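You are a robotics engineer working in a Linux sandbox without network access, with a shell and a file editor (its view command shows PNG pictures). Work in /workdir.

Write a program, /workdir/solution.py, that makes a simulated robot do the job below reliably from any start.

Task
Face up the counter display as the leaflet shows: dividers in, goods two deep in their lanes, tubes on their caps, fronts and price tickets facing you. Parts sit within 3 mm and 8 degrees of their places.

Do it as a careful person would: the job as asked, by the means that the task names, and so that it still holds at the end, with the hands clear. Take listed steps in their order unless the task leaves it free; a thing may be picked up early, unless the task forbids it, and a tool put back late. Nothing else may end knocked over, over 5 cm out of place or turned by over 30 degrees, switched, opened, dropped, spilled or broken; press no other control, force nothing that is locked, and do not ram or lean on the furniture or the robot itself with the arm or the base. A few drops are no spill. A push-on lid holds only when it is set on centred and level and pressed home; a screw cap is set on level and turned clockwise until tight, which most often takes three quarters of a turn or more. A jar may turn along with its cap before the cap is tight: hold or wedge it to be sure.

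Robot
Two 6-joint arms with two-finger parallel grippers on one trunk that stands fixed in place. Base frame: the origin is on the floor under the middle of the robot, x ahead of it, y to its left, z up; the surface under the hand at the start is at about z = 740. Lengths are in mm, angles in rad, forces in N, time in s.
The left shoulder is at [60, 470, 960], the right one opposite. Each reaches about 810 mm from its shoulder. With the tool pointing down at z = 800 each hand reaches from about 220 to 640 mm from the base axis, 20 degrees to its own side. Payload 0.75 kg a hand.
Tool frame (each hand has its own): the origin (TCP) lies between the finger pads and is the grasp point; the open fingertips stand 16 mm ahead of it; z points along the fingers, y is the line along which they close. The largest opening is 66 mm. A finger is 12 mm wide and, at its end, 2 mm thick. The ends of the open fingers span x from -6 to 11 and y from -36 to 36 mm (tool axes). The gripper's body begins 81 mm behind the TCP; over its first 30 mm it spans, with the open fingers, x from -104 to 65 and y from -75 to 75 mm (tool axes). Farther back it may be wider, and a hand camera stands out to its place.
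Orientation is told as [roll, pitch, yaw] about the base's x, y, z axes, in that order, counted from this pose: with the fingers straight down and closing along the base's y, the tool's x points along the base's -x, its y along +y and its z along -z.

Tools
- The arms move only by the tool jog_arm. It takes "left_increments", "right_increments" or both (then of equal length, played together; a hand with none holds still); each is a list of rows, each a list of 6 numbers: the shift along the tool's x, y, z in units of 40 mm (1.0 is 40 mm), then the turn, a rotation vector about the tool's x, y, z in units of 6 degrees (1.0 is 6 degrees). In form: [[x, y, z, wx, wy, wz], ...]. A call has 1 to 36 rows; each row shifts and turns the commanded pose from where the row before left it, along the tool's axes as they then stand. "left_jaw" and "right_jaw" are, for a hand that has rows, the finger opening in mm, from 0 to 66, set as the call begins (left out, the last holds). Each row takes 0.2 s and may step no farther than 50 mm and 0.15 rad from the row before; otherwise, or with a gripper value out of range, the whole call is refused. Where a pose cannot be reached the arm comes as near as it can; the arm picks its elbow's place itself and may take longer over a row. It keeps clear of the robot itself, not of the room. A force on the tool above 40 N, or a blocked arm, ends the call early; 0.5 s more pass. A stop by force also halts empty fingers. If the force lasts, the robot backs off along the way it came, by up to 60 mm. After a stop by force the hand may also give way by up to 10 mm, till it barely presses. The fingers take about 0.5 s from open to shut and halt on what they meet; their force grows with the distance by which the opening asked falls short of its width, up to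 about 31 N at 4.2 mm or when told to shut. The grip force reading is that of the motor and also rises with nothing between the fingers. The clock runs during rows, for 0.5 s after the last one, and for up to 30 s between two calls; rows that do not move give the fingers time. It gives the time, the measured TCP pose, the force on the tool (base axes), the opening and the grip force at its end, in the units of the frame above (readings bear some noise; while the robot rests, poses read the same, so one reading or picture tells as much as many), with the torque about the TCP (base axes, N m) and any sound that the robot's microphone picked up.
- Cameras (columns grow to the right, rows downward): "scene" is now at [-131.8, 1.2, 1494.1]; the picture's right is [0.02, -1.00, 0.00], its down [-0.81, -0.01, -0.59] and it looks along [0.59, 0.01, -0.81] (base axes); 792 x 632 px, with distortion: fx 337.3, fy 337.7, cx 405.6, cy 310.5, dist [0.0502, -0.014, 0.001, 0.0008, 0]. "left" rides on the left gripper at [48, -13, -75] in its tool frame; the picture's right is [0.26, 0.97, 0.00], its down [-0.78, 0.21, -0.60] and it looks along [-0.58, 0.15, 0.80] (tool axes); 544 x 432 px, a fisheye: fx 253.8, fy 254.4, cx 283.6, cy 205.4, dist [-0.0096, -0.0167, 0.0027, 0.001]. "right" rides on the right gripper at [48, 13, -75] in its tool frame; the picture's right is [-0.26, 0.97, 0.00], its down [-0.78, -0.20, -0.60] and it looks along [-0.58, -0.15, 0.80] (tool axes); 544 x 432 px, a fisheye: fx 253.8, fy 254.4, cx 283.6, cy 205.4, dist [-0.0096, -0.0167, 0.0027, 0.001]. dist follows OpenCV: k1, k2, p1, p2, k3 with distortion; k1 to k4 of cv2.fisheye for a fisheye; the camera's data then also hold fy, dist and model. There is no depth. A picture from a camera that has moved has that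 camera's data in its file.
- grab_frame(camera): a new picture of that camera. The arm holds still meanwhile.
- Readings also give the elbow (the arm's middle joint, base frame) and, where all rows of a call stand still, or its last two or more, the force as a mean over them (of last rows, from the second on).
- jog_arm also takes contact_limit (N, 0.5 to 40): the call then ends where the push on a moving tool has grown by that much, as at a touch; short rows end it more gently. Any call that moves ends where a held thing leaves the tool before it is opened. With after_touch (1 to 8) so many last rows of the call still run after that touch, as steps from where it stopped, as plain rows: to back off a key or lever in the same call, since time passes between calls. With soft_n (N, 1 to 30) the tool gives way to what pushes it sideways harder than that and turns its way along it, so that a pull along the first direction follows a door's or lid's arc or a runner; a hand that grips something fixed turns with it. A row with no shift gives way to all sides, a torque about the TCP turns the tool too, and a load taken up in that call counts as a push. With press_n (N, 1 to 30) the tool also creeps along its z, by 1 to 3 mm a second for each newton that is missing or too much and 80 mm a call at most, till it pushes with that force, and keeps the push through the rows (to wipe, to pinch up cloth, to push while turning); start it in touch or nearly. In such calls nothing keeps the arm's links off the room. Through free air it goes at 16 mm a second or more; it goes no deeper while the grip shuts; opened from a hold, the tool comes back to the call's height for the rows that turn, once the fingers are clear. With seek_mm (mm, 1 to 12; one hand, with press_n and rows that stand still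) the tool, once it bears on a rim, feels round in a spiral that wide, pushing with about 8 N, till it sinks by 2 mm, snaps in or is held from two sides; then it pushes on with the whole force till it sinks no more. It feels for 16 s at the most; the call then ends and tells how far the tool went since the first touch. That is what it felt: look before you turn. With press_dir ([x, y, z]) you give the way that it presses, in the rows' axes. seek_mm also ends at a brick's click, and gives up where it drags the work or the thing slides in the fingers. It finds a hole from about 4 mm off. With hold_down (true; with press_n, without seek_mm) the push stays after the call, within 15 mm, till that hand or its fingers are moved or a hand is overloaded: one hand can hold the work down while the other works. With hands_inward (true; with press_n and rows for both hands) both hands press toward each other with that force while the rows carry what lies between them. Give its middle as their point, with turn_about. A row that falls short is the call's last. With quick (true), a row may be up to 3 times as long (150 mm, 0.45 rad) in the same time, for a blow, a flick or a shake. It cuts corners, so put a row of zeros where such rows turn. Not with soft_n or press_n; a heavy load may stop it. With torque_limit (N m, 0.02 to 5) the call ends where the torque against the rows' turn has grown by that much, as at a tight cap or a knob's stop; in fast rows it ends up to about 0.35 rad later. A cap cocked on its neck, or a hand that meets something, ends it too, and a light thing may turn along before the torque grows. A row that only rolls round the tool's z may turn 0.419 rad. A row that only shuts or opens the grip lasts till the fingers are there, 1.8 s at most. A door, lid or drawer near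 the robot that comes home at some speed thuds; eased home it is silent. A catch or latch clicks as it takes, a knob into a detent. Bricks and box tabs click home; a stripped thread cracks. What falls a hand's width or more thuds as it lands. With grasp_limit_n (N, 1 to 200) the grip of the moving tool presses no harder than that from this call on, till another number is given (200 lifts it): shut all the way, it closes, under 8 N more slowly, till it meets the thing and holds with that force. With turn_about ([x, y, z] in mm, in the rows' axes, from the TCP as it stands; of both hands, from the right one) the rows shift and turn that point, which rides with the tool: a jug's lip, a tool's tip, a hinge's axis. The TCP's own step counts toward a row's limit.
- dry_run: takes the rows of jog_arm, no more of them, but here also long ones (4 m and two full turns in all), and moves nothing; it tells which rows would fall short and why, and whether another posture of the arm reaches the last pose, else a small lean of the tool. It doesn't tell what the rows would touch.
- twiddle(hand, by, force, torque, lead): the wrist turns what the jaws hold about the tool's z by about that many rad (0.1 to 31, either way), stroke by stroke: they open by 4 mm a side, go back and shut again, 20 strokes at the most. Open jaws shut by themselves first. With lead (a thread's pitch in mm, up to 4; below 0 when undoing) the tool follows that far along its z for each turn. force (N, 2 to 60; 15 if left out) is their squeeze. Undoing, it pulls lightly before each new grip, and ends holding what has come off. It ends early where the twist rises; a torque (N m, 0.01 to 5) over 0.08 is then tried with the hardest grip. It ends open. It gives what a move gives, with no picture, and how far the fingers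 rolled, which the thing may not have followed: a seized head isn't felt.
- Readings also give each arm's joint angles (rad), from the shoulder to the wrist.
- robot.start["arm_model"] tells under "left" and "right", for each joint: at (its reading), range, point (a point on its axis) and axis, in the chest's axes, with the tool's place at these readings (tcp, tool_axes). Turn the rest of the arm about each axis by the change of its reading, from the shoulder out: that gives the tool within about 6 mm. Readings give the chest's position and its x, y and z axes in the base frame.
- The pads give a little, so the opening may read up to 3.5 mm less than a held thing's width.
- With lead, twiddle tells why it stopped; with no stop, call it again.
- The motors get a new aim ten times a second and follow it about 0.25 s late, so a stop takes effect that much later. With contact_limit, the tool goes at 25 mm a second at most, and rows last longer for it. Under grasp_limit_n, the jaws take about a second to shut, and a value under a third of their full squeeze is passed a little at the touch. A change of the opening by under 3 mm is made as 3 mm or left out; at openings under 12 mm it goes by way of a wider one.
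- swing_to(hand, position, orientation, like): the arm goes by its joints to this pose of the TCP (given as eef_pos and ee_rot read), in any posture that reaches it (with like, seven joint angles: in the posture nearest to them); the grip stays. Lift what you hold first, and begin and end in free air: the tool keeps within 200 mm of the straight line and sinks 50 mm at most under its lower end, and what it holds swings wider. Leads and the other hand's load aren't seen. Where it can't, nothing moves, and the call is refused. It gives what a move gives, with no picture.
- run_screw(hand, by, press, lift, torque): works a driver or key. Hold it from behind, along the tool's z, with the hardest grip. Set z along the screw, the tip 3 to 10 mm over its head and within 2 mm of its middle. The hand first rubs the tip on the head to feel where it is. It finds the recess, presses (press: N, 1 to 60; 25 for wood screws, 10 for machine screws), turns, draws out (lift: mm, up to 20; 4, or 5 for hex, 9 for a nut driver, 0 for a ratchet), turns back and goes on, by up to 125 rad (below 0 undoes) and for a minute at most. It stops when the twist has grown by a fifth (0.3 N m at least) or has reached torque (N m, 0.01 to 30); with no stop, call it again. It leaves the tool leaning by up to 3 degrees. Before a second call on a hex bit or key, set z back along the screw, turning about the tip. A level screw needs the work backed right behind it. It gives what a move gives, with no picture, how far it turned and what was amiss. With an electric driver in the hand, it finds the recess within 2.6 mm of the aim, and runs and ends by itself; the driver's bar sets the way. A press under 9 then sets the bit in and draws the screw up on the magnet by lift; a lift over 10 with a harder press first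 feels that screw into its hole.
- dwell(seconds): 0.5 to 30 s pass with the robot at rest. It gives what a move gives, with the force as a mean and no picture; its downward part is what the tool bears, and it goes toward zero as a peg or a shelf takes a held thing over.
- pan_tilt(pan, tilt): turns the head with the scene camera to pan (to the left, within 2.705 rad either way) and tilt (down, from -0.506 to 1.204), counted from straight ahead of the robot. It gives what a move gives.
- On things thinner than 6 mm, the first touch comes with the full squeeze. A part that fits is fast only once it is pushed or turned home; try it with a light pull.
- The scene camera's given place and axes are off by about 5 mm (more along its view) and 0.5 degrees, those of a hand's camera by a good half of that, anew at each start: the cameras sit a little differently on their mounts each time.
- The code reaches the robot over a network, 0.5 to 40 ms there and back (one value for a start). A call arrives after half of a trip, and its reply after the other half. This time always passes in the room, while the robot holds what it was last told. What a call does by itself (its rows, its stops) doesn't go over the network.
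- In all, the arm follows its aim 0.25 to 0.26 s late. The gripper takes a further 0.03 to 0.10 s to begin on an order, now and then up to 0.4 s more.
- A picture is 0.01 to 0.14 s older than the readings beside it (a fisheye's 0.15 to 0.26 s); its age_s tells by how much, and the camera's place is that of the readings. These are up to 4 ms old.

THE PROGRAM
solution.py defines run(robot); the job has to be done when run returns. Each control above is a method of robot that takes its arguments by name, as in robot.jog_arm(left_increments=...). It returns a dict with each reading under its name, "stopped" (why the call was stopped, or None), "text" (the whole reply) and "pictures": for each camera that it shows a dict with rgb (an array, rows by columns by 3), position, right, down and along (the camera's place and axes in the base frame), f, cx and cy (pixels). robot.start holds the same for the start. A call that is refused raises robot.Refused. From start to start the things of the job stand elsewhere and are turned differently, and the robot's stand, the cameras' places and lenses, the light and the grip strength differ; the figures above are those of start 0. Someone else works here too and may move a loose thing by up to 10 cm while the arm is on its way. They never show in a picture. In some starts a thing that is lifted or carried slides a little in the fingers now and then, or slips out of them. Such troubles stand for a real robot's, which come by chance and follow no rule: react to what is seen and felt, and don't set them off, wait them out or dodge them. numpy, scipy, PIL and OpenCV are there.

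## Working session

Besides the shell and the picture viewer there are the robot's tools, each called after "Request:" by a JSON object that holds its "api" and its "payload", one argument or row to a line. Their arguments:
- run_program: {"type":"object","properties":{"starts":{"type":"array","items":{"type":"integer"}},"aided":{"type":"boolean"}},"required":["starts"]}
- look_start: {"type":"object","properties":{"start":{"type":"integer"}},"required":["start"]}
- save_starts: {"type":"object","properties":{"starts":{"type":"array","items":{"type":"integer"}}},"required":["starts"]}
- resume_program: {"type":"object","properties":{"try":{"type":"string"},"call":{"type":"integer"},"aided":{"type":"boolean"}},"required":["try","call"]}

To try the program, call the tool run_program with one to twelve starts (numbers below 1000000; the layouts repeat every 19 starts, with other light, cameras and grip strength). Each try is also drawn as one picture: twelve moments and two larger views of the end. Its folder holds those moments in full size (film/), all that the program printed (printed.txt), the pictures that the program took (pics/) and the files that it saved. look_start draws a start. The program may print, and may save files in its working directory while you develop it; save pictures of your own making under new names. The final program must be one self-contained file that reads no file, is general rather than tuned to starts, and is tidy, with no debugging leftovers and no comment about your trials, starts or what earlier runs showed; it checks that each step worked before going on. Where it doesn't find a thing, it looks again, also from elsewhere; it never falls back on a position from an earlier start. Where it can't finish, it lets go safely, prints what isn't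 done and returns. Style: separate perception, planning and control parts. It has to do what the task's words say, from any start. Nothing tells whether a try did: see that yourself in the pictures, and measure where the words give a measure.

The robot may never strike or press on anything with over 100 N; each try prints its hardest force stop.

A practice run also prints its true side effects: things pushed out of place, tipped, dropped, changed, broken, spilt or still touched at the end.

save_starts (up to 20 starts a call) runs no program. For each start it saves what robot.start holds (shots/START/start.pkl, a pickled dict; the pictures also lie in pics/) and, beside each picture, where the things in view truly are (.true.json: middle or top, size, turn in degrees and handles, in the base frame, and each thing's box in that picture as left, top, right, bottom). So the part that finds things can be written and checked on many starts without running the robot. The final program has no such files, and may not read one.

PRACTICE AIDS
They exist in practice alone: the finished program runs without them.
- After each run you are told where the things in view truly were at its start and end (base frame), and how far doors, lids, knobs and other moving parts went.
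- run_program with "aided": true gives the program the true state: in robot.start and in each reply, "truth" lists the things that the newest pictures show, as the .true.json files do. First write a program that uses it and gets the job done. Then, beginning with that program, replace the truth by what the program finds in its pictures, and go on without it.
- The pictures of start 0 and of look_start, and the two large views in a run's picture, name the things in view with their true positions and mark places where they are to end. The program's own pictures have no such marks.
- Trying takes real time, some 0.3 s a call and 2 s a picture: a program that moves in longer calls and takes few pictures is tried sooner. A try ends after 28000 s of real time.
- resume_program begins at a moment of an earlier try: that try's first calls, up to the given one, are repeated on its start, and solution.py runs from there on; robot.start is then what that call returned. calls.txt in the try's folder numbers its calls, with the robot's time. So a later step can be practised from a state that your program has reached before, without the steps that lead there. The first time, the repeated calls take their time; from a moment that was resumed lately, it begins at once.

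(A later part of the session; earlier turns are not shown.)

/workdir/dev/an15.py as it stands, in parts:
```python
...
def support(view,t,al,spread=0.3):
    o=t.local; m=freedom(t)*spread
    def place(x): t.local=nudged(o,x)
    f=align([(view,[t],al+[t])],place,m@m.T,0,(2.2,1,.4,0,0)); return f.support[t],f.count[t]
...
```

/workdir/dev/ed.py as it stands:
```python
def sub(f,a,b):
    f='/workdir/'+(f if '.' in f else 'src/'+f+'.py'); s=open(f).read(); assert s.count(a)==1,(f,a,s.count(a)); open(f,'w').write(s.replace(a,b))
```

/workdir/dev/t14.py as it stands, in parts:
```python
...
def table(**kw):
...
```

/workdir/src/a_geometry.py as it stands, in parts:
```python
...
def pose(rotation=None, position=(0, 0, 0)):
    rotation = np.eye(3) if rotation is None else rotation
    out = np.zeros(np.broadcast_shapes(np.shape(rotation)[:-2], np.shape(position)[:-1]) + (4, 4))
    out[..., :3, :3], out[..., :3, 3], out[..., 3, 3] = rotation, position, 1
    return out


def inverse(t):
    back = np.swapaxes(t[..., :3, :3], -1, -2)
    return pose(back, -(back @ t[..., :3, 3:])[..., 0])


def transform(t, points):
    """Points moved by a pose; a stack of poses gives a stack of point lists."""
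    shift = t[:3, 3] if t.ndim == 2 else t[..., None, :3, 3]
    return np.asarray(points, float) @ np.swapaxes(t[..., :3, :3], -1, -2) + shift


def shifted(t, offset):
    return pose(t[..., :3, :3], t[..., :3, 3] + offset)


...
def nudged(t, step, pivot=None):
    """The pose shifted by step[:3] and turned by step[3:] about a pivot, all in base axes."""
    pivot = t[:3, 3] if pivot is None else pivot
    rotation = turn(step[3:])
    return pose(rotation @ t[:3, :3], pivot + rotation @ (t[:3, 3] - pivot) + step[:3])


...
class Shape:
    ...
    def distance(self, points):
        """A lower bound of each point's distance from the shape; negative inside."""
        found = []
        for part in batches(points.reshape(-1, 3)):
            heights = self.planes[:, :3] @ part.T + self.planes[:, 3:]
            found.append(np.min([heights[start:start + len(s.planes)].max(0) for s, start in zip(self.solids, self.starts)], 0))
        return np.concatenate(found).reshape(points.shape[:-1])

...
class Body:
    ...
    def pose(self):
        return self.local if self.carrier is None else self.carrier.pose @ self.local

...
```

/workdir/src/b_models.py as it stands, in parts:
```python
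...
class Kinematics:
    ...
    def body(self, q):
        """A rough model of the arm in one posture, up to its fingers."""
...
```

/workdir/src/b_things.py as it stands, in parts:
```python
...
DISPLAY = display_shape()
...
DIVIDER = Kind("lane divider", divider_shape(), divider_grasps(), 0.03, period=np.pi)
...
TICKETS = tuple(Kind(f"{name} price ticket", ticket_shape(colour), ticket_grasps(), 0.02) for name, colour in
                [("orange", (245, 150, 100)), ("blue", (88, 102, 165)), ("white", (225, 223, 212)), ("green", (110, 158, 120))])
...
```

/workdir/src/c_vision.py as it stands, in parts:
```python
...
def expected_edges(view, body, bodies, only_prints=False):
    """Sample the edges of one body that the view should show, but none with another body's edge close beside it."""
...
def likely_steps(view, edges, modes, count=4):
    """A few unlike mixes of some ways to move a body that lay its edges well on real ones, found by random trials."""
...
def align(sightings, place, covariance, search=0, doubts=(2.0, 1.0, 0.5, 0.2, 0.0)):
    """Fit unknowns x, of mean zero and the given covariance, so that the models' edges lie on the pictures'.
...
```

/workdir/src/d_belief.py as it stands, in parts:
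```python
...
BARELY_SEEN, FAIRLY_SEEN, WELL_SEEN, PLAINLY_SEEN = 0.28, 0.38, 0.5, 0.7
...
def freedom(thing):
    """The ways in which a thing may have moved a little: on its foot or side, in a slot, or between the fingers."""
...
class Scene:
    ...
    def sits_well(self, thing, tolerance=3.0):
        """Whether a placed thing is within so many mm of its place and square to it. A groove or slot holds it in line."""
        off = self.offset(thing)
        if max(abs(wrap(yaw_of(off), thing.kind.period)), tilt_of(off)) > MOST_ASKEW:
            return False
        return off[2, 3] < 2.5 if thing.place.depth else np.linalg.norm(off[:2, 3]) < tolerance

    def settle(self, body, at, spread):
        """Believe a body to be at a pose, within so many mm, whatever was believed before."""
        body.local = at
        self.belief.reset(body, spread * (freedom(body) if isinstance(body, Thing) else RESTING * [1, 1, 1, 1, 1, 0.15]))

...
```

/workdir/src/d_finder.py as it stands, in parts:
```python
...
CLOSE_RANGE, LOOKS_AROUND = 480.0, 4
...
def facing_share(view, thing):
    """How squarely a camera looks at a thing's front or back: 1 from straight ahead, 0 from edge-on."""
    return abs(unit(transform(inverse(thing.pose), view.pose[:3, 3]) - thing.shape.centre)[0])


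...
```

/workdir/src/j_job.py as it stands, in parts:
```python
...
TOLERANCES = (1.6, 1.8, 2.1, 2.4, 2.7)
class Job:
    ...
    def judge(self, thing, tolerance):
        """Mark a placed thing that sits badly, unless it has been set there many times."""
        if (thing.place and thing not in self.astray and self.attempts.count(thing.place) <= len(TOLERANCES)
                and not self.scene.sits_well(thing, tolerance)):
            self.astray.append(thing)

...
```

```bash
cd /workdir; export OMP_NUM_THREADS=1 OPENBLAS_NUM_THREADS=1; cat dev/an35.py; python dev/an35.py runs/027* runs/024* 2>&1 | tail -40; cat dev/spy.py | head -90
```

```text
import glob,re,collections,sys,numpy as np
np.set_printoptions(precision=2,suppress=True)
R=collections.defaultdict(list)
for f in sorted(glob.glob('/workdir/runs/02[0-9]*/spy.txt')):
    t=open(f).read(); run=f.split('/')[-2]
    if 'CHECK step 4' not in t: continue
    cur={}; step=0; place=None; H=collections.defaultdict(dict)
    for l in t.split('\n'):
        m=re.match(r'HOP.*-> ((?:back|front) of lane \d)?',l)
        if m: place=m[1]
        m=re.match(r'  PLACED believed (\S+) (\S+) .*true (\S+) (\S+)',l)
        if m and place: H[place]={'put':np.array(m.groups(),float),'n':H[place].get('n',0)+1}
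        m=re.match(r'  CHECK step (\d)',l)
        if m: step=int(m[1])
        m=re.match(r'    ((?:back|front) of lane \d) believed (\S+) (\S+) .*true (\S+) (\S+)',l)
        if m: H[m[1]]['end' if step==4 else 'check']=np.array(m.groups()[1:],float)
    for p,h in H.items():
        if all(k in h for k in ('put','check','end')): R[p].append((run,h))
for p in sorted(R):
    print(p,len(R[p]),'n %.2f'%np.mean([h['n'] for _,h in R[p]]),end=' ')
    for k in ('put','check','end'):
        e=np.array([h['end'][2:]-h[k][:2] for _,h in R[p]]); print('|',k,e.mean(0),e.std(0),end=' ')
    print()
al=[h for p in R for _,h in R[p]]
c=np.array([np.linalg.norm(h['check'][:2]) for h in al]); tr=np.array([np.linalg.norm(h['end'][2:]) for h in al])
for lo,hi in ((0,1),(1,1.4),(1.4,1.7),(1.7,2),(2,3)): m=(c>=lo)&(c<hi); print(lo,hi,m.sum(),np.sort(tr[m])[-6:])
back of lane 1 30 n 1.33 | put [0.4  0.05] [0.5 0.3] | check [ 0.17 -0.06] [0.41 0.4 ] | end [ 0.45 -0.14] [0.59 0.39] 
back of lane 2 30 n 1.37 | put [0.36 0.22] [0.44 0.42] | check [0.33 0.17] [0.48 0.34] | end [0.71 0.07] [0.5  0.35] 
back of lane 3 30 n 1.17 | put [-0.29  0.37] [0.32 0.33] | check [-0.06  0.25] [0.3  0.31] | end [-0.12  0.07] [0.41 0.39] 
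back of lane 4 30 n 1.17 | put [-0.55  0.15] [0.36 0.37] | check [-0.35  0.05] [0.32 0.38] | end [0.26 0.09] [0.32 0.4 ] 
front of lane 1 30 n 1.47 | put [ 0.1  -0.04] [0.49 0.46] | check [ 0.09 -0.22] [0.49 0.4 ] | end [ 0.31 -0.07] [0.37 0.43] 
front of lane 2 30 n 1.47 | put [0.32 0.12] [0.5  0.35] | check [0.19 0.12] [0.44 0.33] | end [0.34 0.17] [0.41 0.3 ] 
front of lane 3 30 n 1.70 | put [-0.09  0.19] [0.34 0.35] | check [-0.13  0.14] [0.4  0.34] | end [0.03 0.1 ] [0.26 0.34] 
front of lane 4 30 n 1.13 | put [-0.21 -0.01] [0.32 0.32] | check [-0.09 -0.05] [0.34 0.3 ] | end [-0.14 -0.06] [0.29 0.29] 
0 1 123 [1.4  1.6  1.7  1.7  1.7  1.97]
1 1.4 68 [1.89 1.97 1.97 2.09 2.09 2.21]
1.4 1.7 31 [2.02 2.02 2.02 2.15 2.3  2.7 ]
1.7 2 12 [1.89 2.04 2.04 2.09 2.39 2.7 ]
2 3 6 [1.6  1.7  2.02 2.09 2.12 2.6 ]


import time, traceback, builtins, resource
SPY = open('spy.txt', 'w')
MOST_CALLS = 1700
class Budget(BaseException): pass
def print(*a, loud=False):
    builtins.print(*a, file=SPY, flush=True)
    if loud or not str(a[0]).startswith(('  ', 'HOP')): builtins.print(*[str(x)[:700 if str(a[0]) == 'CRASH' else 150] for x in a])
def fm(v, k=1): return ' '.join('%.1f' % (x * k) for x in v)
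def last(robot): return next((e['reply'] for e in robot.log[::-1] if 't' in e.get('reply', {})), robot.start)
def short(b): return ''.join(w[0] for w in b.kind.name.split()) if isinstance(b, Thing) else 'D'
def describe(sc, hop):
    g = hop.grasp.pose; z = g[:3, 2]; goal = inverse(sc.display.pose) @ hop.target.pose
    return '%-18s %s -> %-16s (%4.0f %4.0f %4.0f) %s h%3.0f tilt %2.0f az %3.0f lift %.0f tw %.0f lean %.0f cost %.1f' % (hop.thing.kind.name, np.round(hop.thing.pose[:2, 3]), hop.place.name if hop.place else 'spot', *goal[:2, 3], yaw_of(goal) / DEG, hop.source.arm.hand[0], g[2, 3], np.arccos(-z[2]) / DEG, np.arctan2(-g[0, 1], g[1, 1]) / DEG % 180, hop.source.lift, hop.source.twist / DEG, tilt_of(goal) / DEG, hop.cost)
def truth_of(robot, scene, thing):
    """true foot (display frame), yaw, tilt"""
    if 'truth' not in robot.start: return None
    b = [t for t in robot.start['truth'] if t['name'] == 'blue price ticket'][0]['centre']; origin = np.array([b[0], 50 * round((b[1] - 42.5) / 50), 740])
    truth = next((e['reply']['truth'] for e in robot.log[::-1] if e['name'] == 'grab_frame' and 'truth' in e.get('reply', {})), [])
    mine = transform(inverse(scene.display.pose), thing.centre); tr = [t for t in truth if t['name'] == thing.kind.name]
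    if not tr: return None
    t = min(tr, key=lambda t: np.linalg.norm(t['centre'] - origin - mine)); yaw = (t['yaw'] + 90) * DEG
    return t['centre'] - origin + 1.4 * thing.kind.round * np.array([np.cos(yaw), np.sin(yaw), 0]), yaw, t['tilt']
def truth_error(robot, scene, thing):
    t = truth_of(robot, scene, thing)
    if t is None: return ''
    local = inverse(scene.display.pose) @ thing.pose
    return 'err %s yaw %.1f tilt %s/%.1f' % (fm(transform(local, thing.shape.centre) - t[0]), wrap(yaw_of(local) - t[1], thing.kind.period) / DEG, t[2], tilt_of(thing.pose) / DEG)
def placed_text(robot, scene, thing):
    off = inverse(scene.where(thing.place)) @ thing.pose; t = truth_of(robot, scene, thing)
    text = 'believed %s %.0f/%.0f' % (fm(off[:3, 3]), wrap(yaw_of(off), thing.kind.period) / DEG, tilt_of(off) / DEG)
    if t: text += ' true %s %.0f/%s' % (fm(t[0] - transform(thing.place.local, thing.shape.centre)), wrap(t[1], thing.kind.period) / DEG, t[2])
    return text
def spy(robot, job):
    rig, scene = job.rig, job.scene; look = rig.finder.look; state = dict(focus=None, troubles=0, hops=0)
    def watched(sense, view, *a, **k):
        if len(robot.log) > MOST_CALLS: raise Budget
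        t0 = time.time(); before = sense.body.pose; was = [(t.missing, t.centre, t.pose) for t in scene.things]; seen = look(sense, view, *a, **k); d = difference(sense.body.pose, before); f = state['focus']
        robot.note(kind='pic', hand=sense.name, camera=view.pose, gain=view.gain, tool=sense.body.pose, gap=rig.arms[sense.name].gap if sense.name in SIDES else 0, arms={a.hand: (a.q, a.gap) for a in rig.arms.values()}, display=scene.display.pose, things=[(t.kind.name, t.pose, t.missing) for t in scene.things], seen={scene.things.index(b) if b in scene.things else -1: v for b, v in seen.items()})
        extra = ''
        if f is not None and sense.name != 'scene':
            extra = truth_error(robot, scene, f) + ' at %s' % fm((inverse(scene.display.pose) @ f.pose)[:3, 3])
            if f.carrier is not None:
                g = state['grasp']; e = difference(f.local, inverse(g.pose)); extra += ' in hand %s|%s' % (fm(transform(f.local, g.pose[:3, 3])), fm(e[3:], 1 / DEG))
        for t, (m, c, p) in zip(scene.things, was):
            if not m and np.linalg.norm(difference(p, t.pose)[3:]) > .5: extra += ' [%s TURN %.0f]' % (short(t), np.linalg.norm(difference(p, t.pose)[3:]) / DEG)
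            if t.missing != m and (len(robot.log) > 30 or t.missing): extra += ' [%s %s]' % (short(t), 'LOST' if t.missing else 'found')
            elif not m and np.linalg.norm(t.centre - c) > 5: extra += ' [%s JUMP %.0f]' % (short(t), np.linalg.norm(t.centre - c))
        print('  #%d %s d %.1f/%.1f [%s] %s %.1fs' % (len(robot.log), sense.name[0], np.linalg.norm(d[:3]), np.linalg.norm(d[3:]) / DEG, ' '.join('%s%s%.0f' % ('*' if b is f else '', short(b), 100 * v) for b, v in seen.items() if b is f or v < .5 or b is scene.display), extra, time.time() - t0))
        return seen
    rig.finder.look = watched
    run, pick, touch, check = Carry.run, Carry.pick, Carry.touch_down, Job.check
    def my_run(c):
        state.update(focus=c.thing, grasp=c.hop.grasp, hops=state['hops'] + 1)
        print('HOP #%d t=%.0f' % (len(robot.log), last(robot)['t']), describe(scene, c.hop)); robot.note(kind='hop', text=describe(scene, c.hop))
        try: run(c)
        except Trouble as e:
            print('  TROUBLE #%d' % len(robot.log), e); state['troubles'] += 1
            if state['troubles'] > 10: raise Budget
            raise
        finally: state['focus'] = None; robot.save()
        if c.thing.place: print('  PLACED', placed_text(robot, scene, c.thing))
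        elif c.hop.place: print('  DIVERTED')
    def my_pick(c):
        pick(c); print('  holds: gap %.1f (width %.1f) grip %.1f' % (c.arm.gap, c.hop.grasp.width, last(robot)[c.arm.hand + '_grasp_force']))
    def my_touch(c):
        n, p = len(robot.log), c.pressure(); touch(c); print('  touch: pressure %.1f -> %.1f in %d, height %.1f off %s' % (p, c.pressure(), len(robot.log) - n, c.height(), fm(c.thing.pose[:2, 3] - c.goal.pose[:2, 3])))
    post = rig.post_watcher
    def my_post(arm, thing, visit):
        t0 = time.time(); w = post(arm, thing, visit)
        if w is None: print('  NO WATCHER')
        else:
            e = (w.body.pose @ w.mount)[:3, 3] - transform(visit.pose, thing.shape.centre)
            print('  watcher far %.0f az %.0f elev %.0f across %.2f' % (np.linalg.norm(e), np.arctan2(-e[1], -e[0]) / DEG, np.arcsin(unit(e)[2]) / DEG, abs(unit(e) @ visit.arm.tool(visit.postures[GRIP])[:3, 1])))
        return w
    rig.post_watcher = my_post
    def my_check(j, step):
        ok = check(j, step); print('  CHECK step', step, ok)
        for t in sorted([t for t in scene.things if t.place and (t.place.step == step or step == 4)], key=lambda t: PLACES.index(t.place)): print('   ', t.place.name, placed_text(robot, scene, t))
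        return ok
    Carry.run, Carry.pick, Carry.touch_down, Job.check = my_run, my_pick, my_touch, my_check
    return state
_run, _init = run, Job.__init__
def run(robot):
    robot = Recorder(robot); t0 = time.time(); states = []
    def init(job, r): _init(job, r); states.append(spy(robot, job))
    Job.__init__ = init
    try: _run(robot)
    except Budget: print('BUDGET')
```

```bash
cd /workdir; export OMP_NUM_THREADS=1 OPENBLAS_NUM_THREADS=1; cat > /tmp/e1.py <<'EOF'
from ed import sub
sub('j_job','TOLERANCES = (1.6, 1.8, 2.1, 2.4, 2.7)','TOLERANCES = (1.6, 1.75, 1.9, 2.2, 2.7)')
sub('j_job','''    def judge(self, thing, tolerance):
        """Mark a placed thing that sits badly, unless it has been set there many times."""
        if (thing.place and thing not in self.astray and self.attempts.count(thing.place) <= len(TOLERANCES)
                and not self.scene.sits_well(thing, tolerance)):
            self.astray.append(thing)
''','''    def judge(self, thing, lenient=False):
        """Mark a placed thing that sits badly: less strictly the more often its place has been filled, and at last not at all."""
        attempts = self.attempts.count(thing.place)
        tolerance = TOLERANCES[-1 if lenient else min(attempts, len(TOLERANCES) - 1)]
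        if thing not in self.astray and attempts <= len(TOLERANCES) and not self.scene.sits_well(thing, tolerance):
            self.astray.append(thing)
''')
sub('j_job','''            self.judge(thing, TOLERANCES[min(self.attempts.count(thing.place), len(TOLERANCES) - 1)])
''','''            self.judge(thing)
''')
sub('j_job','''                thing.place, thing.confirmed, thing.looks = None, False, 0
            self.judge(thing, TOLERANCES[-1])
''','''                thing.place, thing.confirmed, thing.looks = None, False, 0
            if thing.place:
                self.judge(thing, lenient=thing.place.step < step)
''')
sub('d_belief','''    def can_track(self, body, sense, view):
        """A held tube is too near its hand's camera; a divider edge-on and low over the deck cannot be told from a groove."""
        if body is self.display or body.kind is not DIVIDER:
            return body.carrier is not sense.body or not body.kind.round
        return (abs(transform(inverse(body.pose), view.pose[:3, 3])[1]) > 60 or body.pose[2, 3] < self.table.pose[2, 3] + 10
                or DISPLAY.hull.distance(transform(inverse(self.display.pose), body.pose[:3, 3])) > 30)
''','''    def is_near_grooves(self, thing):
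        """Whether a thing is a divider in or low over the deck, where its edges and the grooves' look alike."""
        foot = transform(inverse(self.display.pose), thing.pose[:3, 3])
        return thing.kind is DIVIDER and foot[2] > 10 and DISPLAY.hull.distance(foot) < 30

    def can_track(self, body, sense, view):
        """A held tube is too near its hand's camera, and a divider near the grooves must not be seen edge-on."""
        if body is not self.display and self.is_near_grooves(body):
            return abs(transform(inverse(body.pose), view.pose[:3, 3])[1]) > 60
        return body.carrier is not sense.body or not body.kind.round
''')
sub('d_finder','''        """Fit a thing anew, up to a centimetre off; it is believed there if that clearly betters its support, which is given.

        A ticket seen edge-on would fit in many ways.
        """
        if thing.kind in TICKETS and facing_share(view, thing) < 0.5:
            return support
        origin, modes, bodies, fits = thing.local, freedom(thing), around + [thing], []
        slides = 12 * modes * ([1, 0, 1, 0, 1, 0] if thing.carrier else 1)
        for step in [np.zeros(6), *likely_steps(view, expected_edges(view, thing, bodies), slides)]:
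            def place(x):
                thing.local = nudged(nudged(origin, step), x)
            fit = align([(view, [thing], bodies)], place, 4 * modes @ modes.T)
            fits.append((fit.support[thing] * min(fit.count[thing] / 25, 1) - 0.12 * step.any(), thing.local))
        best, found = max(fits, key=lambda fit: fit[0])
        thing.local = origin
        if best < max(support + 0.06, FAIRLY_SEEN):
            return support
        self.scene.settle(thing, found, 2)
        return best
''','''        """Fit a thing anew, up to a centimetre off or slid farther down in the fingers, and give its support.

        It is believed there if that clearly betters the support that it has. A ticket seen edge-on would fit in many ways.
        """
        if thing.kind in TICKETS and facing_share(view, thing) < 0.5:
            return support
        origin, modes, bodies, fits = thing.local, freedom(thing), around + [thing], {}

        def fit_from(start, handicap):
            def place(x):
                thing.local = nudged(start, x)
            fit = align([(view, [thing], bodies)], place, 4 * modes @ modes.T)
            fits[fit.support[thing] * min(fit.count[thing] / 25, 1) - handicap] = thing.local

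        def fit_around(middle, ways):
            thing.local = middle
            for step in list(likely_steps(view, expected_edges(view, thing, bodies), 12 * modes * ways)):
                fit_from(nudged(middle, step), 0.12)

        fit_from(origin, 0)
        if thing.carrier is None:
            fit_around(origin, 1)
        elif not self.scene.is_near_grooves(thing):
            fit_around(origin, SLIDING)
            if max(support, *fits) < 0.6 and thing.kind not in TICKETS:
                fit_around(shifted(origin, -20 * thing.carrier.pose[2, :3]), SLIDING)
        best, thing.local = max(fits), origin
        if best < max(support + 0.06, FAIRLY_SEEN):
            return support
        self.scene.settle(thing, fits[best], 2)
        return best
''')
sub('d_finder','''CLOSE_RANGE, LOOKS_AROUND = 480.0, 4
''','''CLOSE_RANGE, LOOKS_AROUND = 480.0, 4
SLIDING = np.array([1, 0, 1, 0, 1, 0])
''')
EOF
PYTHONPATH=dev python /tmp/e1.py; cat src/a_geometry.py src/b_models.py
```

```text
"""Face up the counter display: dividers, back row, front row, price tickets.

Parts of this file: geometry, models, perception, planning, control, the job.
Lengths are in mm, angles in rad; poses are 4 x 4 matrices in the base frame.
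"""
import itertools
from collections import defaultdict
from contextlib import suppress
from dataclasses import dataclass, replace
from functools import cached_property, lru_cache, partial

import cv2
import numpy as np
from scipy.sparse.csgraph import dijkstra
from scipy.spatial import ConvexHull
from scipy.spatial.transform import Rotation

# ======================================================================
# Geometry
# ======================================================================

DEG = np.pi / 180
UP = np.array([0.0, 0.0, 1.0])
TCP = np.zeros(3)
TOOL_DOWN = np.diag([-1.0, 1.0, -1.0])


def pose(rotation=None, position=(0, 0, 0)):
    rotation = np.eye(3) if rotation is None else rotation
    out = np.zeros(np.broadcast_shapes(np.shape(rotation)[:-2], np.shape(position)[:-1]) + (4, 4))
    out[..., :3, :3], out[..., :3, 3], out[..., 3, 3] = rotation, position, 1
    return out


def inverse(t):
    back = np.swapaxes(t[..., :3, :3], -1, -2)
    return pose(back, -(back @ t[..., :3, 3:])[..., 0])


def transform(t, points):
    """Points moved by a pose; a stack of poses gives a stack of point lists."""
    shift = t[:3, 3] if t.ndim == 2 else t[..., None, :3, 3]
    return np.asarray(points, float) @ np.swapaxes(t[..., :3, :3], -1, -2) + shift


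def shifted(t, offset):
    return pose(t[..., :3, :3], t[..., :3, 3] + offset)


def unit(v):
    v = np.asarray(v, float)
    return v / (np.linalg.norm(v, axis=-1, keepdims=True) + 1e-12)


def turn(vector):
    return cv2.Rodrigues(np.array(vector, float))[0]


def turn_vector(rotation):
    return Rotation.from_matrix(rotation).as_rotvec()


def turn_about(axis, angle):
    i, j = (axis + 1) % 3, (axis + 2) % 3
    out = np.zeros(np.shape(angle) + (3, 3))
    out[..., axis, axis] = 1
    out[..., i, i] = out[..., j, j] = np.cos(angle)
    out[..., j, i] = np.sin(angle)
    out[..., i, j] = -out[..., j, i]
    return out


turn_x, turn_y, turn_z = (partial(turn_about, axis) for axis in range(3))


def nudged(t, step, pivot=None):
    """The pose shifted by step[:3] and turned by step[3:] about a pivot, all in base axes."""
    pivot = t[:3, 3] if pivot is None else pivot
    rotation = turn(step[3:])
    return pose(rotation @ t[:3, :3], pivot + rotation @ (t[:3, 3] - pivot) + step[:3])


def difference(a, b):
    """The step that nudges pose b onto pose a."""
    return np.r_[a[:3, 3] - b[:3, 3], turn_vector(a[:3, :3] @ b[:3, :3].T)]


def between(a, b, count):
    """Poses along the straight way from a to b, without a itself."""
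    step = difference(b, a)
    return np.array([nudged(a, step * k / count) for k in range(1, count + 1)])


def standing(x, y, z, yaw=0.0):
    return pose(turn_z(yaw), np.stack(np.broadcast_arrays(x, y, z), -1))


def yaw_of(t):
    return np.arctan2(t[..., 1, 0] - t[..., 0, 1], t[..., 0, 0] + t[..., 1, 1])


def tilt_of(t):
    return np.arccos(np.clip(t[..., 2, 2], -1, 1))


def wrap(angle, period=2 * np.pi):
    return (angle + period / 2) % period - period / 2


def batches(values, size=2000):
    """An array in parts small enough to be worked on with little memory."""
    return np.array_split(values, 1 + len(values) // size)


def corners(xs, ys, zs):
    return np.array(list(itertools.product(xs, ys, zs)), float)


class Solid:
    """A convex piece of a model: its corners, face planes, edges and colour."""

    def __init__(self, points, colour=(0, 0, 0), tracked=True):
        self.points = np.asarray(points, float)
        self.colour = colour
        self.tracked = tracked
        hull = ConvexHull(self.points)
        self.planes = np.unique(np.round(hull.equations, 6), axis=0)
        face, slot = np.nonzero(hull.neighbors > np.arange(len(hull.simplices))[:, None])
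        sides = np.stack([hull.equations[face], hull.equations[hull.neighbors[face, slot]]], 1)
        bend = np.sum(sides[:, 0, :3] * sides[:, 1, :3], 1)
        real = bend < 1 - 1e-8
        self.edges = hull.simplices[face[:, None], (slot[:, None] + [1, 2]) % 3][real]
        self.sides = sides[real]
        self.sharp = bend[real] < 0.75

    def outline(self, eye):
        """The edges that bound or crease the solid as seen from a point."""
        facing = self.sides[..., :3] @ eye + self.sides[..., 3] > 0
        return self.edges[(facing[:, 0] != facing[:, 1]) | (self.sharp & facing[:, 0])]

    def surface(self, spacing):
        """Points on the corners, edges and faces, about so far apart."""
        found = [self.points]
        for a, b in self.points[self.edges]:
            found.append(np.linspace(a, b, int(np.linalg.norm(b - a) / spacing) + 2))
        for a, b, c in self.points[ConvexHull(self.points).simplices]:
            count = int(2 * max(np.linalg.norm(b - a), np.linalg.norm(c - a)) / spacing) + 1
            u, v = np.mgrid[:count + 1, :count + 1].reshape(2, -1, 1) / count
            found.append((a + u * (b - a) + v * (c - a))[(u + v)[:, 0] <= 1])
        found = np.vstack(found)
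        _, first = np.unique(np.floor(found / spacing), axis=0, return_index=True)
        return np.vstack([self.points, found[first[first >= len(self.points)]]])


def block(xs, ys, zs, *looks):
    return Solid(corners(xs, ys, zs), *looks)


class Shape:
    """A rigid model: convex solids, outlines printed on them, and a plainer hull for clearance tests.

    A motley shape bears prints that the model leaves out.
    """

    def __init__(self, solids, hull=None, marks=(), motley=False):
        self.solids, self.motley = solids, motley
        self.marks = np.concatenate([np.stack([m[:-1], m[1:]], 1) for m in marks] + [np.zeros((0, 2, 3))])
        self.hull = Shape(hull) if hull else self
        self.planes = np.vstack([s.planes for s in solids])
        self.starts = np.cumsum([0] + [len(s.planes) for s in solids[:-1]])
        self.points = np.vstack([s.points for s in solids])
        self.centre = (self.points.min(0) + self.points.max(0)) / 2
        self.radius = np.linalg.norm(self.points - self.centre, axis=1).max()

    @cached_property
    def swatches(self):
        """Points strewn evenly over the outside in no order, their normals and colours, and the whole area."""
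        rng, count = np.random.default_rng(0), 3000
        faces = [(solid, solid.points[corner], plane[:3]) for solid in self.solids
                 for hull in [ConvexHull(solid.points)] for corner, plane in zip(hull.simplices, hull.equations)]
        areas = np.array([np.linalg.norm(np.cross(b - a, c - a)) / 2 for _, (a, b, c), _ in faces])
        found = []
        for index in rng.choice(len(faces), count, p=areas / areas.sum()):
            solid, triangle, normal = faces[index]
            point = rng.dirichlet(np.ones(3)) @ triangle
            found.append([point, normal, solid.colour(point[None])[0] if callable(solid.colour) else solid.colour])
        found = np.array(found, np.float32)
        found = found[self.distance(found[:, 0] + 0.3 * found[:, 1]) > 0]
        return found[:, 0], found[:, 1], found[:, 2], areas.sum() * len(found) / count

    def distance(self, points):
        """A lower bound of each point's distance from the shape; negative inside."""
        found = []
        for part in batches(points.reshape(-1, 3)):
            heights = self.planes[:, :3] @ part.T + self.planes[:, 3:]
            found.append(np.min([heights[start:start + len(s.planes)].max(0) for s, start in zip(self.solids, self.starts)], 0))
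        return np.concatenate(found).reshape(points.shape[:-1])

    def cast(self, eye, rays):
        """Depth, colour and normal where unit rays from a point first meet the shape."""
        count = len(rays)
        depth, colour, normal = np.full(count, np.inf), np.zeros((count, 3)), np.zeros((count, 3))
        offset = self.centre - eye
        height = (self.planes[:, :3] @ eye + self.planes[:, 3]).astype(np.float32)
        for near in filter(len, batches(np.flatnonzero(offset @ offset - (rays @ offset) ** 2 < self.radius ** 2))):
            slope = (self.planes[:, :3] @ rays[near].T + 1e-9).astype(np.float32)
            reach = -height[:, None] / slope
            entering = np.where(slope < 0, reach, -np.inf)
            leaving = np.where(slope > 0, reach, np.inf)
            for solid, start in zip(self.solids, self.starts):
                rows = slice(start, start + len(solid.planes))
                entry = entering[rows].max(0)
                hit = (entry > 0) & (entry < leaving[rows].min(0)) & (entry < depth[near])
                if hit.any():
                    index = near[hit]
                    depth[index] = entry[hit]
                    normal[index] = solid.planes[entering[rows][:, hit].argmax(0), :3]
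                    colour[index] = (solid.colour(eye + rays[index] * depth[index, None])
                                     if callable(solid.colour) else solid.colour)
        return depth, colour, normal


class Cloud:
    """Surface points in small clusters, for quick clearance tests."""

    def __init__(self, points, size=24):
        waiting, clusters = [points], []
        while waiting:
            part = waiting.pop()
            if len(part) <= size:
                clusters.append(np.resize(part, (size, 3)))
            else:
                part = part[np.argsort(part[:, np.ptp(part, axis=0).argmax()])]
                waiting += np.split(part, [size * max(1, round(len(part) / size / 2))])
        self.points = np.array(clusters)
        self.centres = (self.points.min(1) + self.points.max(1)) / 2
        self.radii = np.linalg.norm(self.points - self.centres[:, None], axis=2).max(1)

    def clearance(self, poses, bodies, limit):
        """How far the cloud is from the nearest body at each pose, up to a limit."""
        if len(poses) > 400:
            return np.concatenate([self.clearance(part, bodies, limit) for part in batches(poses, 400)])
        centres, least = transform(poses, self.centres), np.full(len(poses), float(limit))
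        for body in bodies:
            shape, back = body.shape.hull, inverse(body.pose)
            offset = centres - transform(body.pose, shape.centre)
            at, cluster = np.nonzero(np.sum(offset ** 2, -1) < (shape.radius + self.radii + limit) ** 2)
            near = shape.distance(transform(back, centres[at, cluster])) < self.radii[cluster] + limit
            at, cluster = at[near], cluster[near]
            if len(at):
                np.minimum.at(least, at, shape.distance(transform(back @ poses[at], self.points[cluster])).min(1))
        return least


@dataclass(eq=False)
class Body:
    """A shape at a pose, which is counted from the body that carries it, if one does."""
    shape: Shape
    local: np.ndarray
    carrier: "Body" = None

    @property
    def pose(self):
        return self.local if self.carrier is None else self.carrier.pose @ self.local

    @property
    def centre(self):
        return transform(self.pose, self.shape.centre)

    def nudge(self, step):
        self.local = nudged(self.local, step)

    def hand_over(self, carrier):
        self.local = self.pose if carrier is None else inverse(carrier.pose) @ self.pose
        self.carrier = carrier


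# ======================================================================
# Models: the robot
# ======================================================================

TABLE_Z = 740.0
IMAGE_CIRCLE = 274
WALL_COLOUR = np.array([150.0, 152.0, 148.0])
TABLE_COLOUR = (205, 195, 178)
BLACK = (62, 62, 60)
WIDE_OPEN = 66.0
SIDES = {"left": -1.0, "right": 1.0}


def finger_solids(gap):
    tip = [(7.9, 0, 16), (-1.8, 0, 16), (7.9, 1.9, 16), (-1.8, 1.9, 16),
           (19.6, 5.5, -39.5), (19.7, 23.9, -39.5), (-26.9, 6.6, -57), (-26.9, 24, -57)]
    knuckle = [(x, y, z) for y in (6.5, 27) for x, z in
               [(19, -37), (27, -41), (31, -49), (30, -56), (24, -62), (-22, -60), (-22, -52)]]
    carriage = corners((-22.5, 22), (7, 27), (-73, -57))
    return [Solid((np.array(points) + [0, gap / 2, 0]) * [1, side, 1], BLACK, points is tip)
            for side in (1, -1) for points in (tip, knuckle, carriage)]


@lru_cache(None)
def hand_shape(gap):
    """What a hand's own camera sees of it, in the tool frame."""
    return Shape(finger_solids(gap) + [block((-16, 16), (-75, 75), (-99, -72), BLACK, False)])


def gripper_parts(hand):
    """The corners of all that lies behind the fingers: rail, bracket, camera and motor."""
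    return [np.vstack([corners((-17, 17), (-76, 76), (-99, -73)), corners((-36, 32), (-25, 25), (-101, -82))]),
            [(x, y, z) for y in (-24, 24) for x, z in [(-95, -91), (-113, -122), (-80, -139), (-35, -110), (-35, -132)]],
            corners((30, 66), SIDES[hand] * np.array([1, 25]), (-94, -71)), corners((-36, 22), (-20, 20), (-147, -99))]


@lru_cache(None)
def hand_cloud(hand, gap):
    """The whole gripper, in the tool frame."""
    fingers = [solid.surface(4 if solid.tracked else 9) for solid in finger_solids(gap)]
    return Cloud(np.vstack(fingers + [Solid(part).surface(11) for part in gripper_parts(hand)]))


ROBOT_BASE = Body(Shape([block(*spans, BLACK, False) for spans in [
    ((-300, 188), (-620, 620), (600, 838)), ((-220, -40), (-90, 90), (838, 1600)),
    ((-40, 135), (-545, -395), (838, 1000)), ((-40, 135), (395, 545), (838, 1000))]], motley=True), pose())

UPPER_ARM, FOREARM, WRIST_TO_TOOL = 305.9, 300.0, 199.7
ELBOW_BEND = np.arctan2(60, 300)
JOINT_LOW = np.array([-2.0, -1.6, ELBOW_BEND + 0.22, -2.95, -1.73, -2.95])
JOINT_HIGH = np.array([2.0, 1.21, 2.85, 2.95, 1.9, 2.95])
JOINT_WEIGHT = np.array([1.5, 1.5, 1.0, 0.4, 0.6, 0.35])
ARM_RADII = np.array([45, 45, 45, 45, 38, 36, 36, 38, 42, 42, 42, 36])


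class Kinematics:
    """One arm's geometry. Every method takes single joint vectors or stacks of them."""

    def __init__(self, hand):
        self.hand, self.side = hand, SIDES[hand]
        self.shoulder = np.array([60.0, -470.0 * self.side, 960.0])

    def links(self, q):
        """The elbow, the wrist, the tool pose and the six joint axes."""
        q = np.asarray(q, float)
        waist = turn_z(self.side * q[..., 0])
        elbow = self.shoulder + (waist @ turn_y(q[..., 1] + ELBOW_BEND))[..., 2] * UPPER_ARM
        forearm = waist @ turn_y(q[..., 1] + q[..., 2]) @ turn_z(self.side * q[..., 3])
        wrist = elbow + forearm[..., 2] * FOREARM
        tool = forearm @ turn_y(q[..., 4]) @ turn_z(self.side * q[..., 5])
        axes = np.stack([self.side * waist[..., 2], waist[..., 1], waist[..., 1],
                         self.side * forearm[..., 2], forearm[..., 1], self.side * tool[..., 2]], -2)
        return elbow, wrist, pose(tool, wrist + tool[..., 2] * WRIST_TO_TOOL), axes

    def tool(self, q):
        return self.links(q)[2]

    def body(self, q):
        """A rough model of the arm in one posture, up to its fingers."""
        elbow, wrist, tool, _ = self.links(q)
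        girth = 34 * np.vstack([corners(*[(-1, 1)] * 3), 1.7 * np.eye(3), -1.7 * np.eye(3)])
        joints = self.shoulder, elbow, wrist, wrist + 30 * tool[:3, 2]
        parts = [np.vstack([a + girth, b + girth]) for a, b in zip(joints, joints[1:])]
        parts += [transform(tool, part) for part in gripper_parts(self.hand)]
        return Body(Shape([Solid(points, BLACK, False) for points in parts], motley=True), pose())

    def jacobian(self, q, point=None):
        """Shift of a point on the tool, and turn of the tool, for each joint (6 x 6)."""
        elbow, wrist, tool, axes = self.links(q)
        origins = np.array([self.shoulder, self.shoulder, elbow, wrist, wrist, wrist])
        return np.vstack([np.cross(axes, (tool[:3, 3] if point is None else point) - origins).T, axes.T])

    def torques(self, q, payload=0.0):
        """What the arm's weight and a payload in kg put on each joint, in N m."""
        elbow, wrist, tool, axes = self.links(q)
        origins = np.stack(np.broadcast_arrays(self.shoulder, self.shoulder, elbow, wrist, wrist, wrist), -2)
        masses = [(0.8, 0.3 * self.shoulder + 0.7 * elbow, 2), (0.74, 0.43 * elbow + 0.57 * wrist, 3),
                  (0.96, wrist + 85 * tool[..., :3, 2], 6), (payload, tool[..., :3, 3], 6)]
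        return sum(-9.81e-3 * kg * np.cross(axes, at[..., None, :] - origins)[..., 2] * (np.arange(6) < joints)
                   for kg, at, joints in masses)

    def solve(self, poses):
        """Joint angles for tool poses, one set for each way of bending the wrist; NaN beyond reach."""
        reach = poses[..., :3, 3] - poses[..., :3, 2] * WRIST_TO_TOOL - self.shoulder
        cosine = (np.sum(reach ** 2, -1) - UPPER_ARM ** 2 - FOREARM ** 2) / (2 * UPPER_ARM * FOREARM)
        bend = np.arccos(np.clip(cosine, -1, 1))
        azimuth = np.arctan2(reach[..., 1], reach[..., 0])
        lean = (np.arctan2(np.hypot(reach[..., 0], reach[..., 1]), reach[..., 2])
                - np.arctan2(FOREARM * np.sin(bend), UPPER_ARM + FOREARM * np.cos(bend)))
        w = np.swapaxes(turn_z(azimuth) @ turn_y(lean + bend), -1, -2) @ poses[..., :3, :3]
        q = np.stack([np.stack([self.side * azimuth, lean - ELBOW_BEND, bend + ELBOW_BEND,
                                self.side * np.arctan2(way * w[..., 1, 2], way * w[..., 0, 2]),
                                way * np.arccos(np.clip(w[..., 2, 2], -1, 1)),
                                self.side * np.arctan2(way * w[..., 2, 1], -way * w[..., 2, 0])], -1)
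                      for way in (1, -1)], -2)
        return np.where(np.abs(cosine)[..., None, None] < 1, q, np.nan)

    @staticmethod
    def slack(q):
        """The distance from the nearest joint limit; negative if beyond it or out of reach."""
        return np.nan_to_num(np.minimum(q - JOINT_LOW, JOINT_HIGH - q).min(-1), nan=-1.0)

    def track(self, poses, q):
        """Joint angles along a row of poses, going on from q; None if the arm cannot follow."""
        path = []
        for options in self.solve(np.asarray(poses)):
            jump = np.abs(options - q).max(1)
            if not np.min(jump) < 0.7 or self.slack(options[np.argmin(jump)]) < 0:
                return None
            q = options[np.argmin(jump)]
            path.append(q)

    def line(self, q, goal, step=8.0):
        """Joint angles along the straight way of the tool from posture q to a goal pose."""
        start = self.tool(q)
        way = difference(goal, start)
        count = 1 + int(max(np.linalg.norm(way[:3]), 200 * np.linalg.norm(way[3:])) / step)
        return self.track(between(start, goal, count), q)
```

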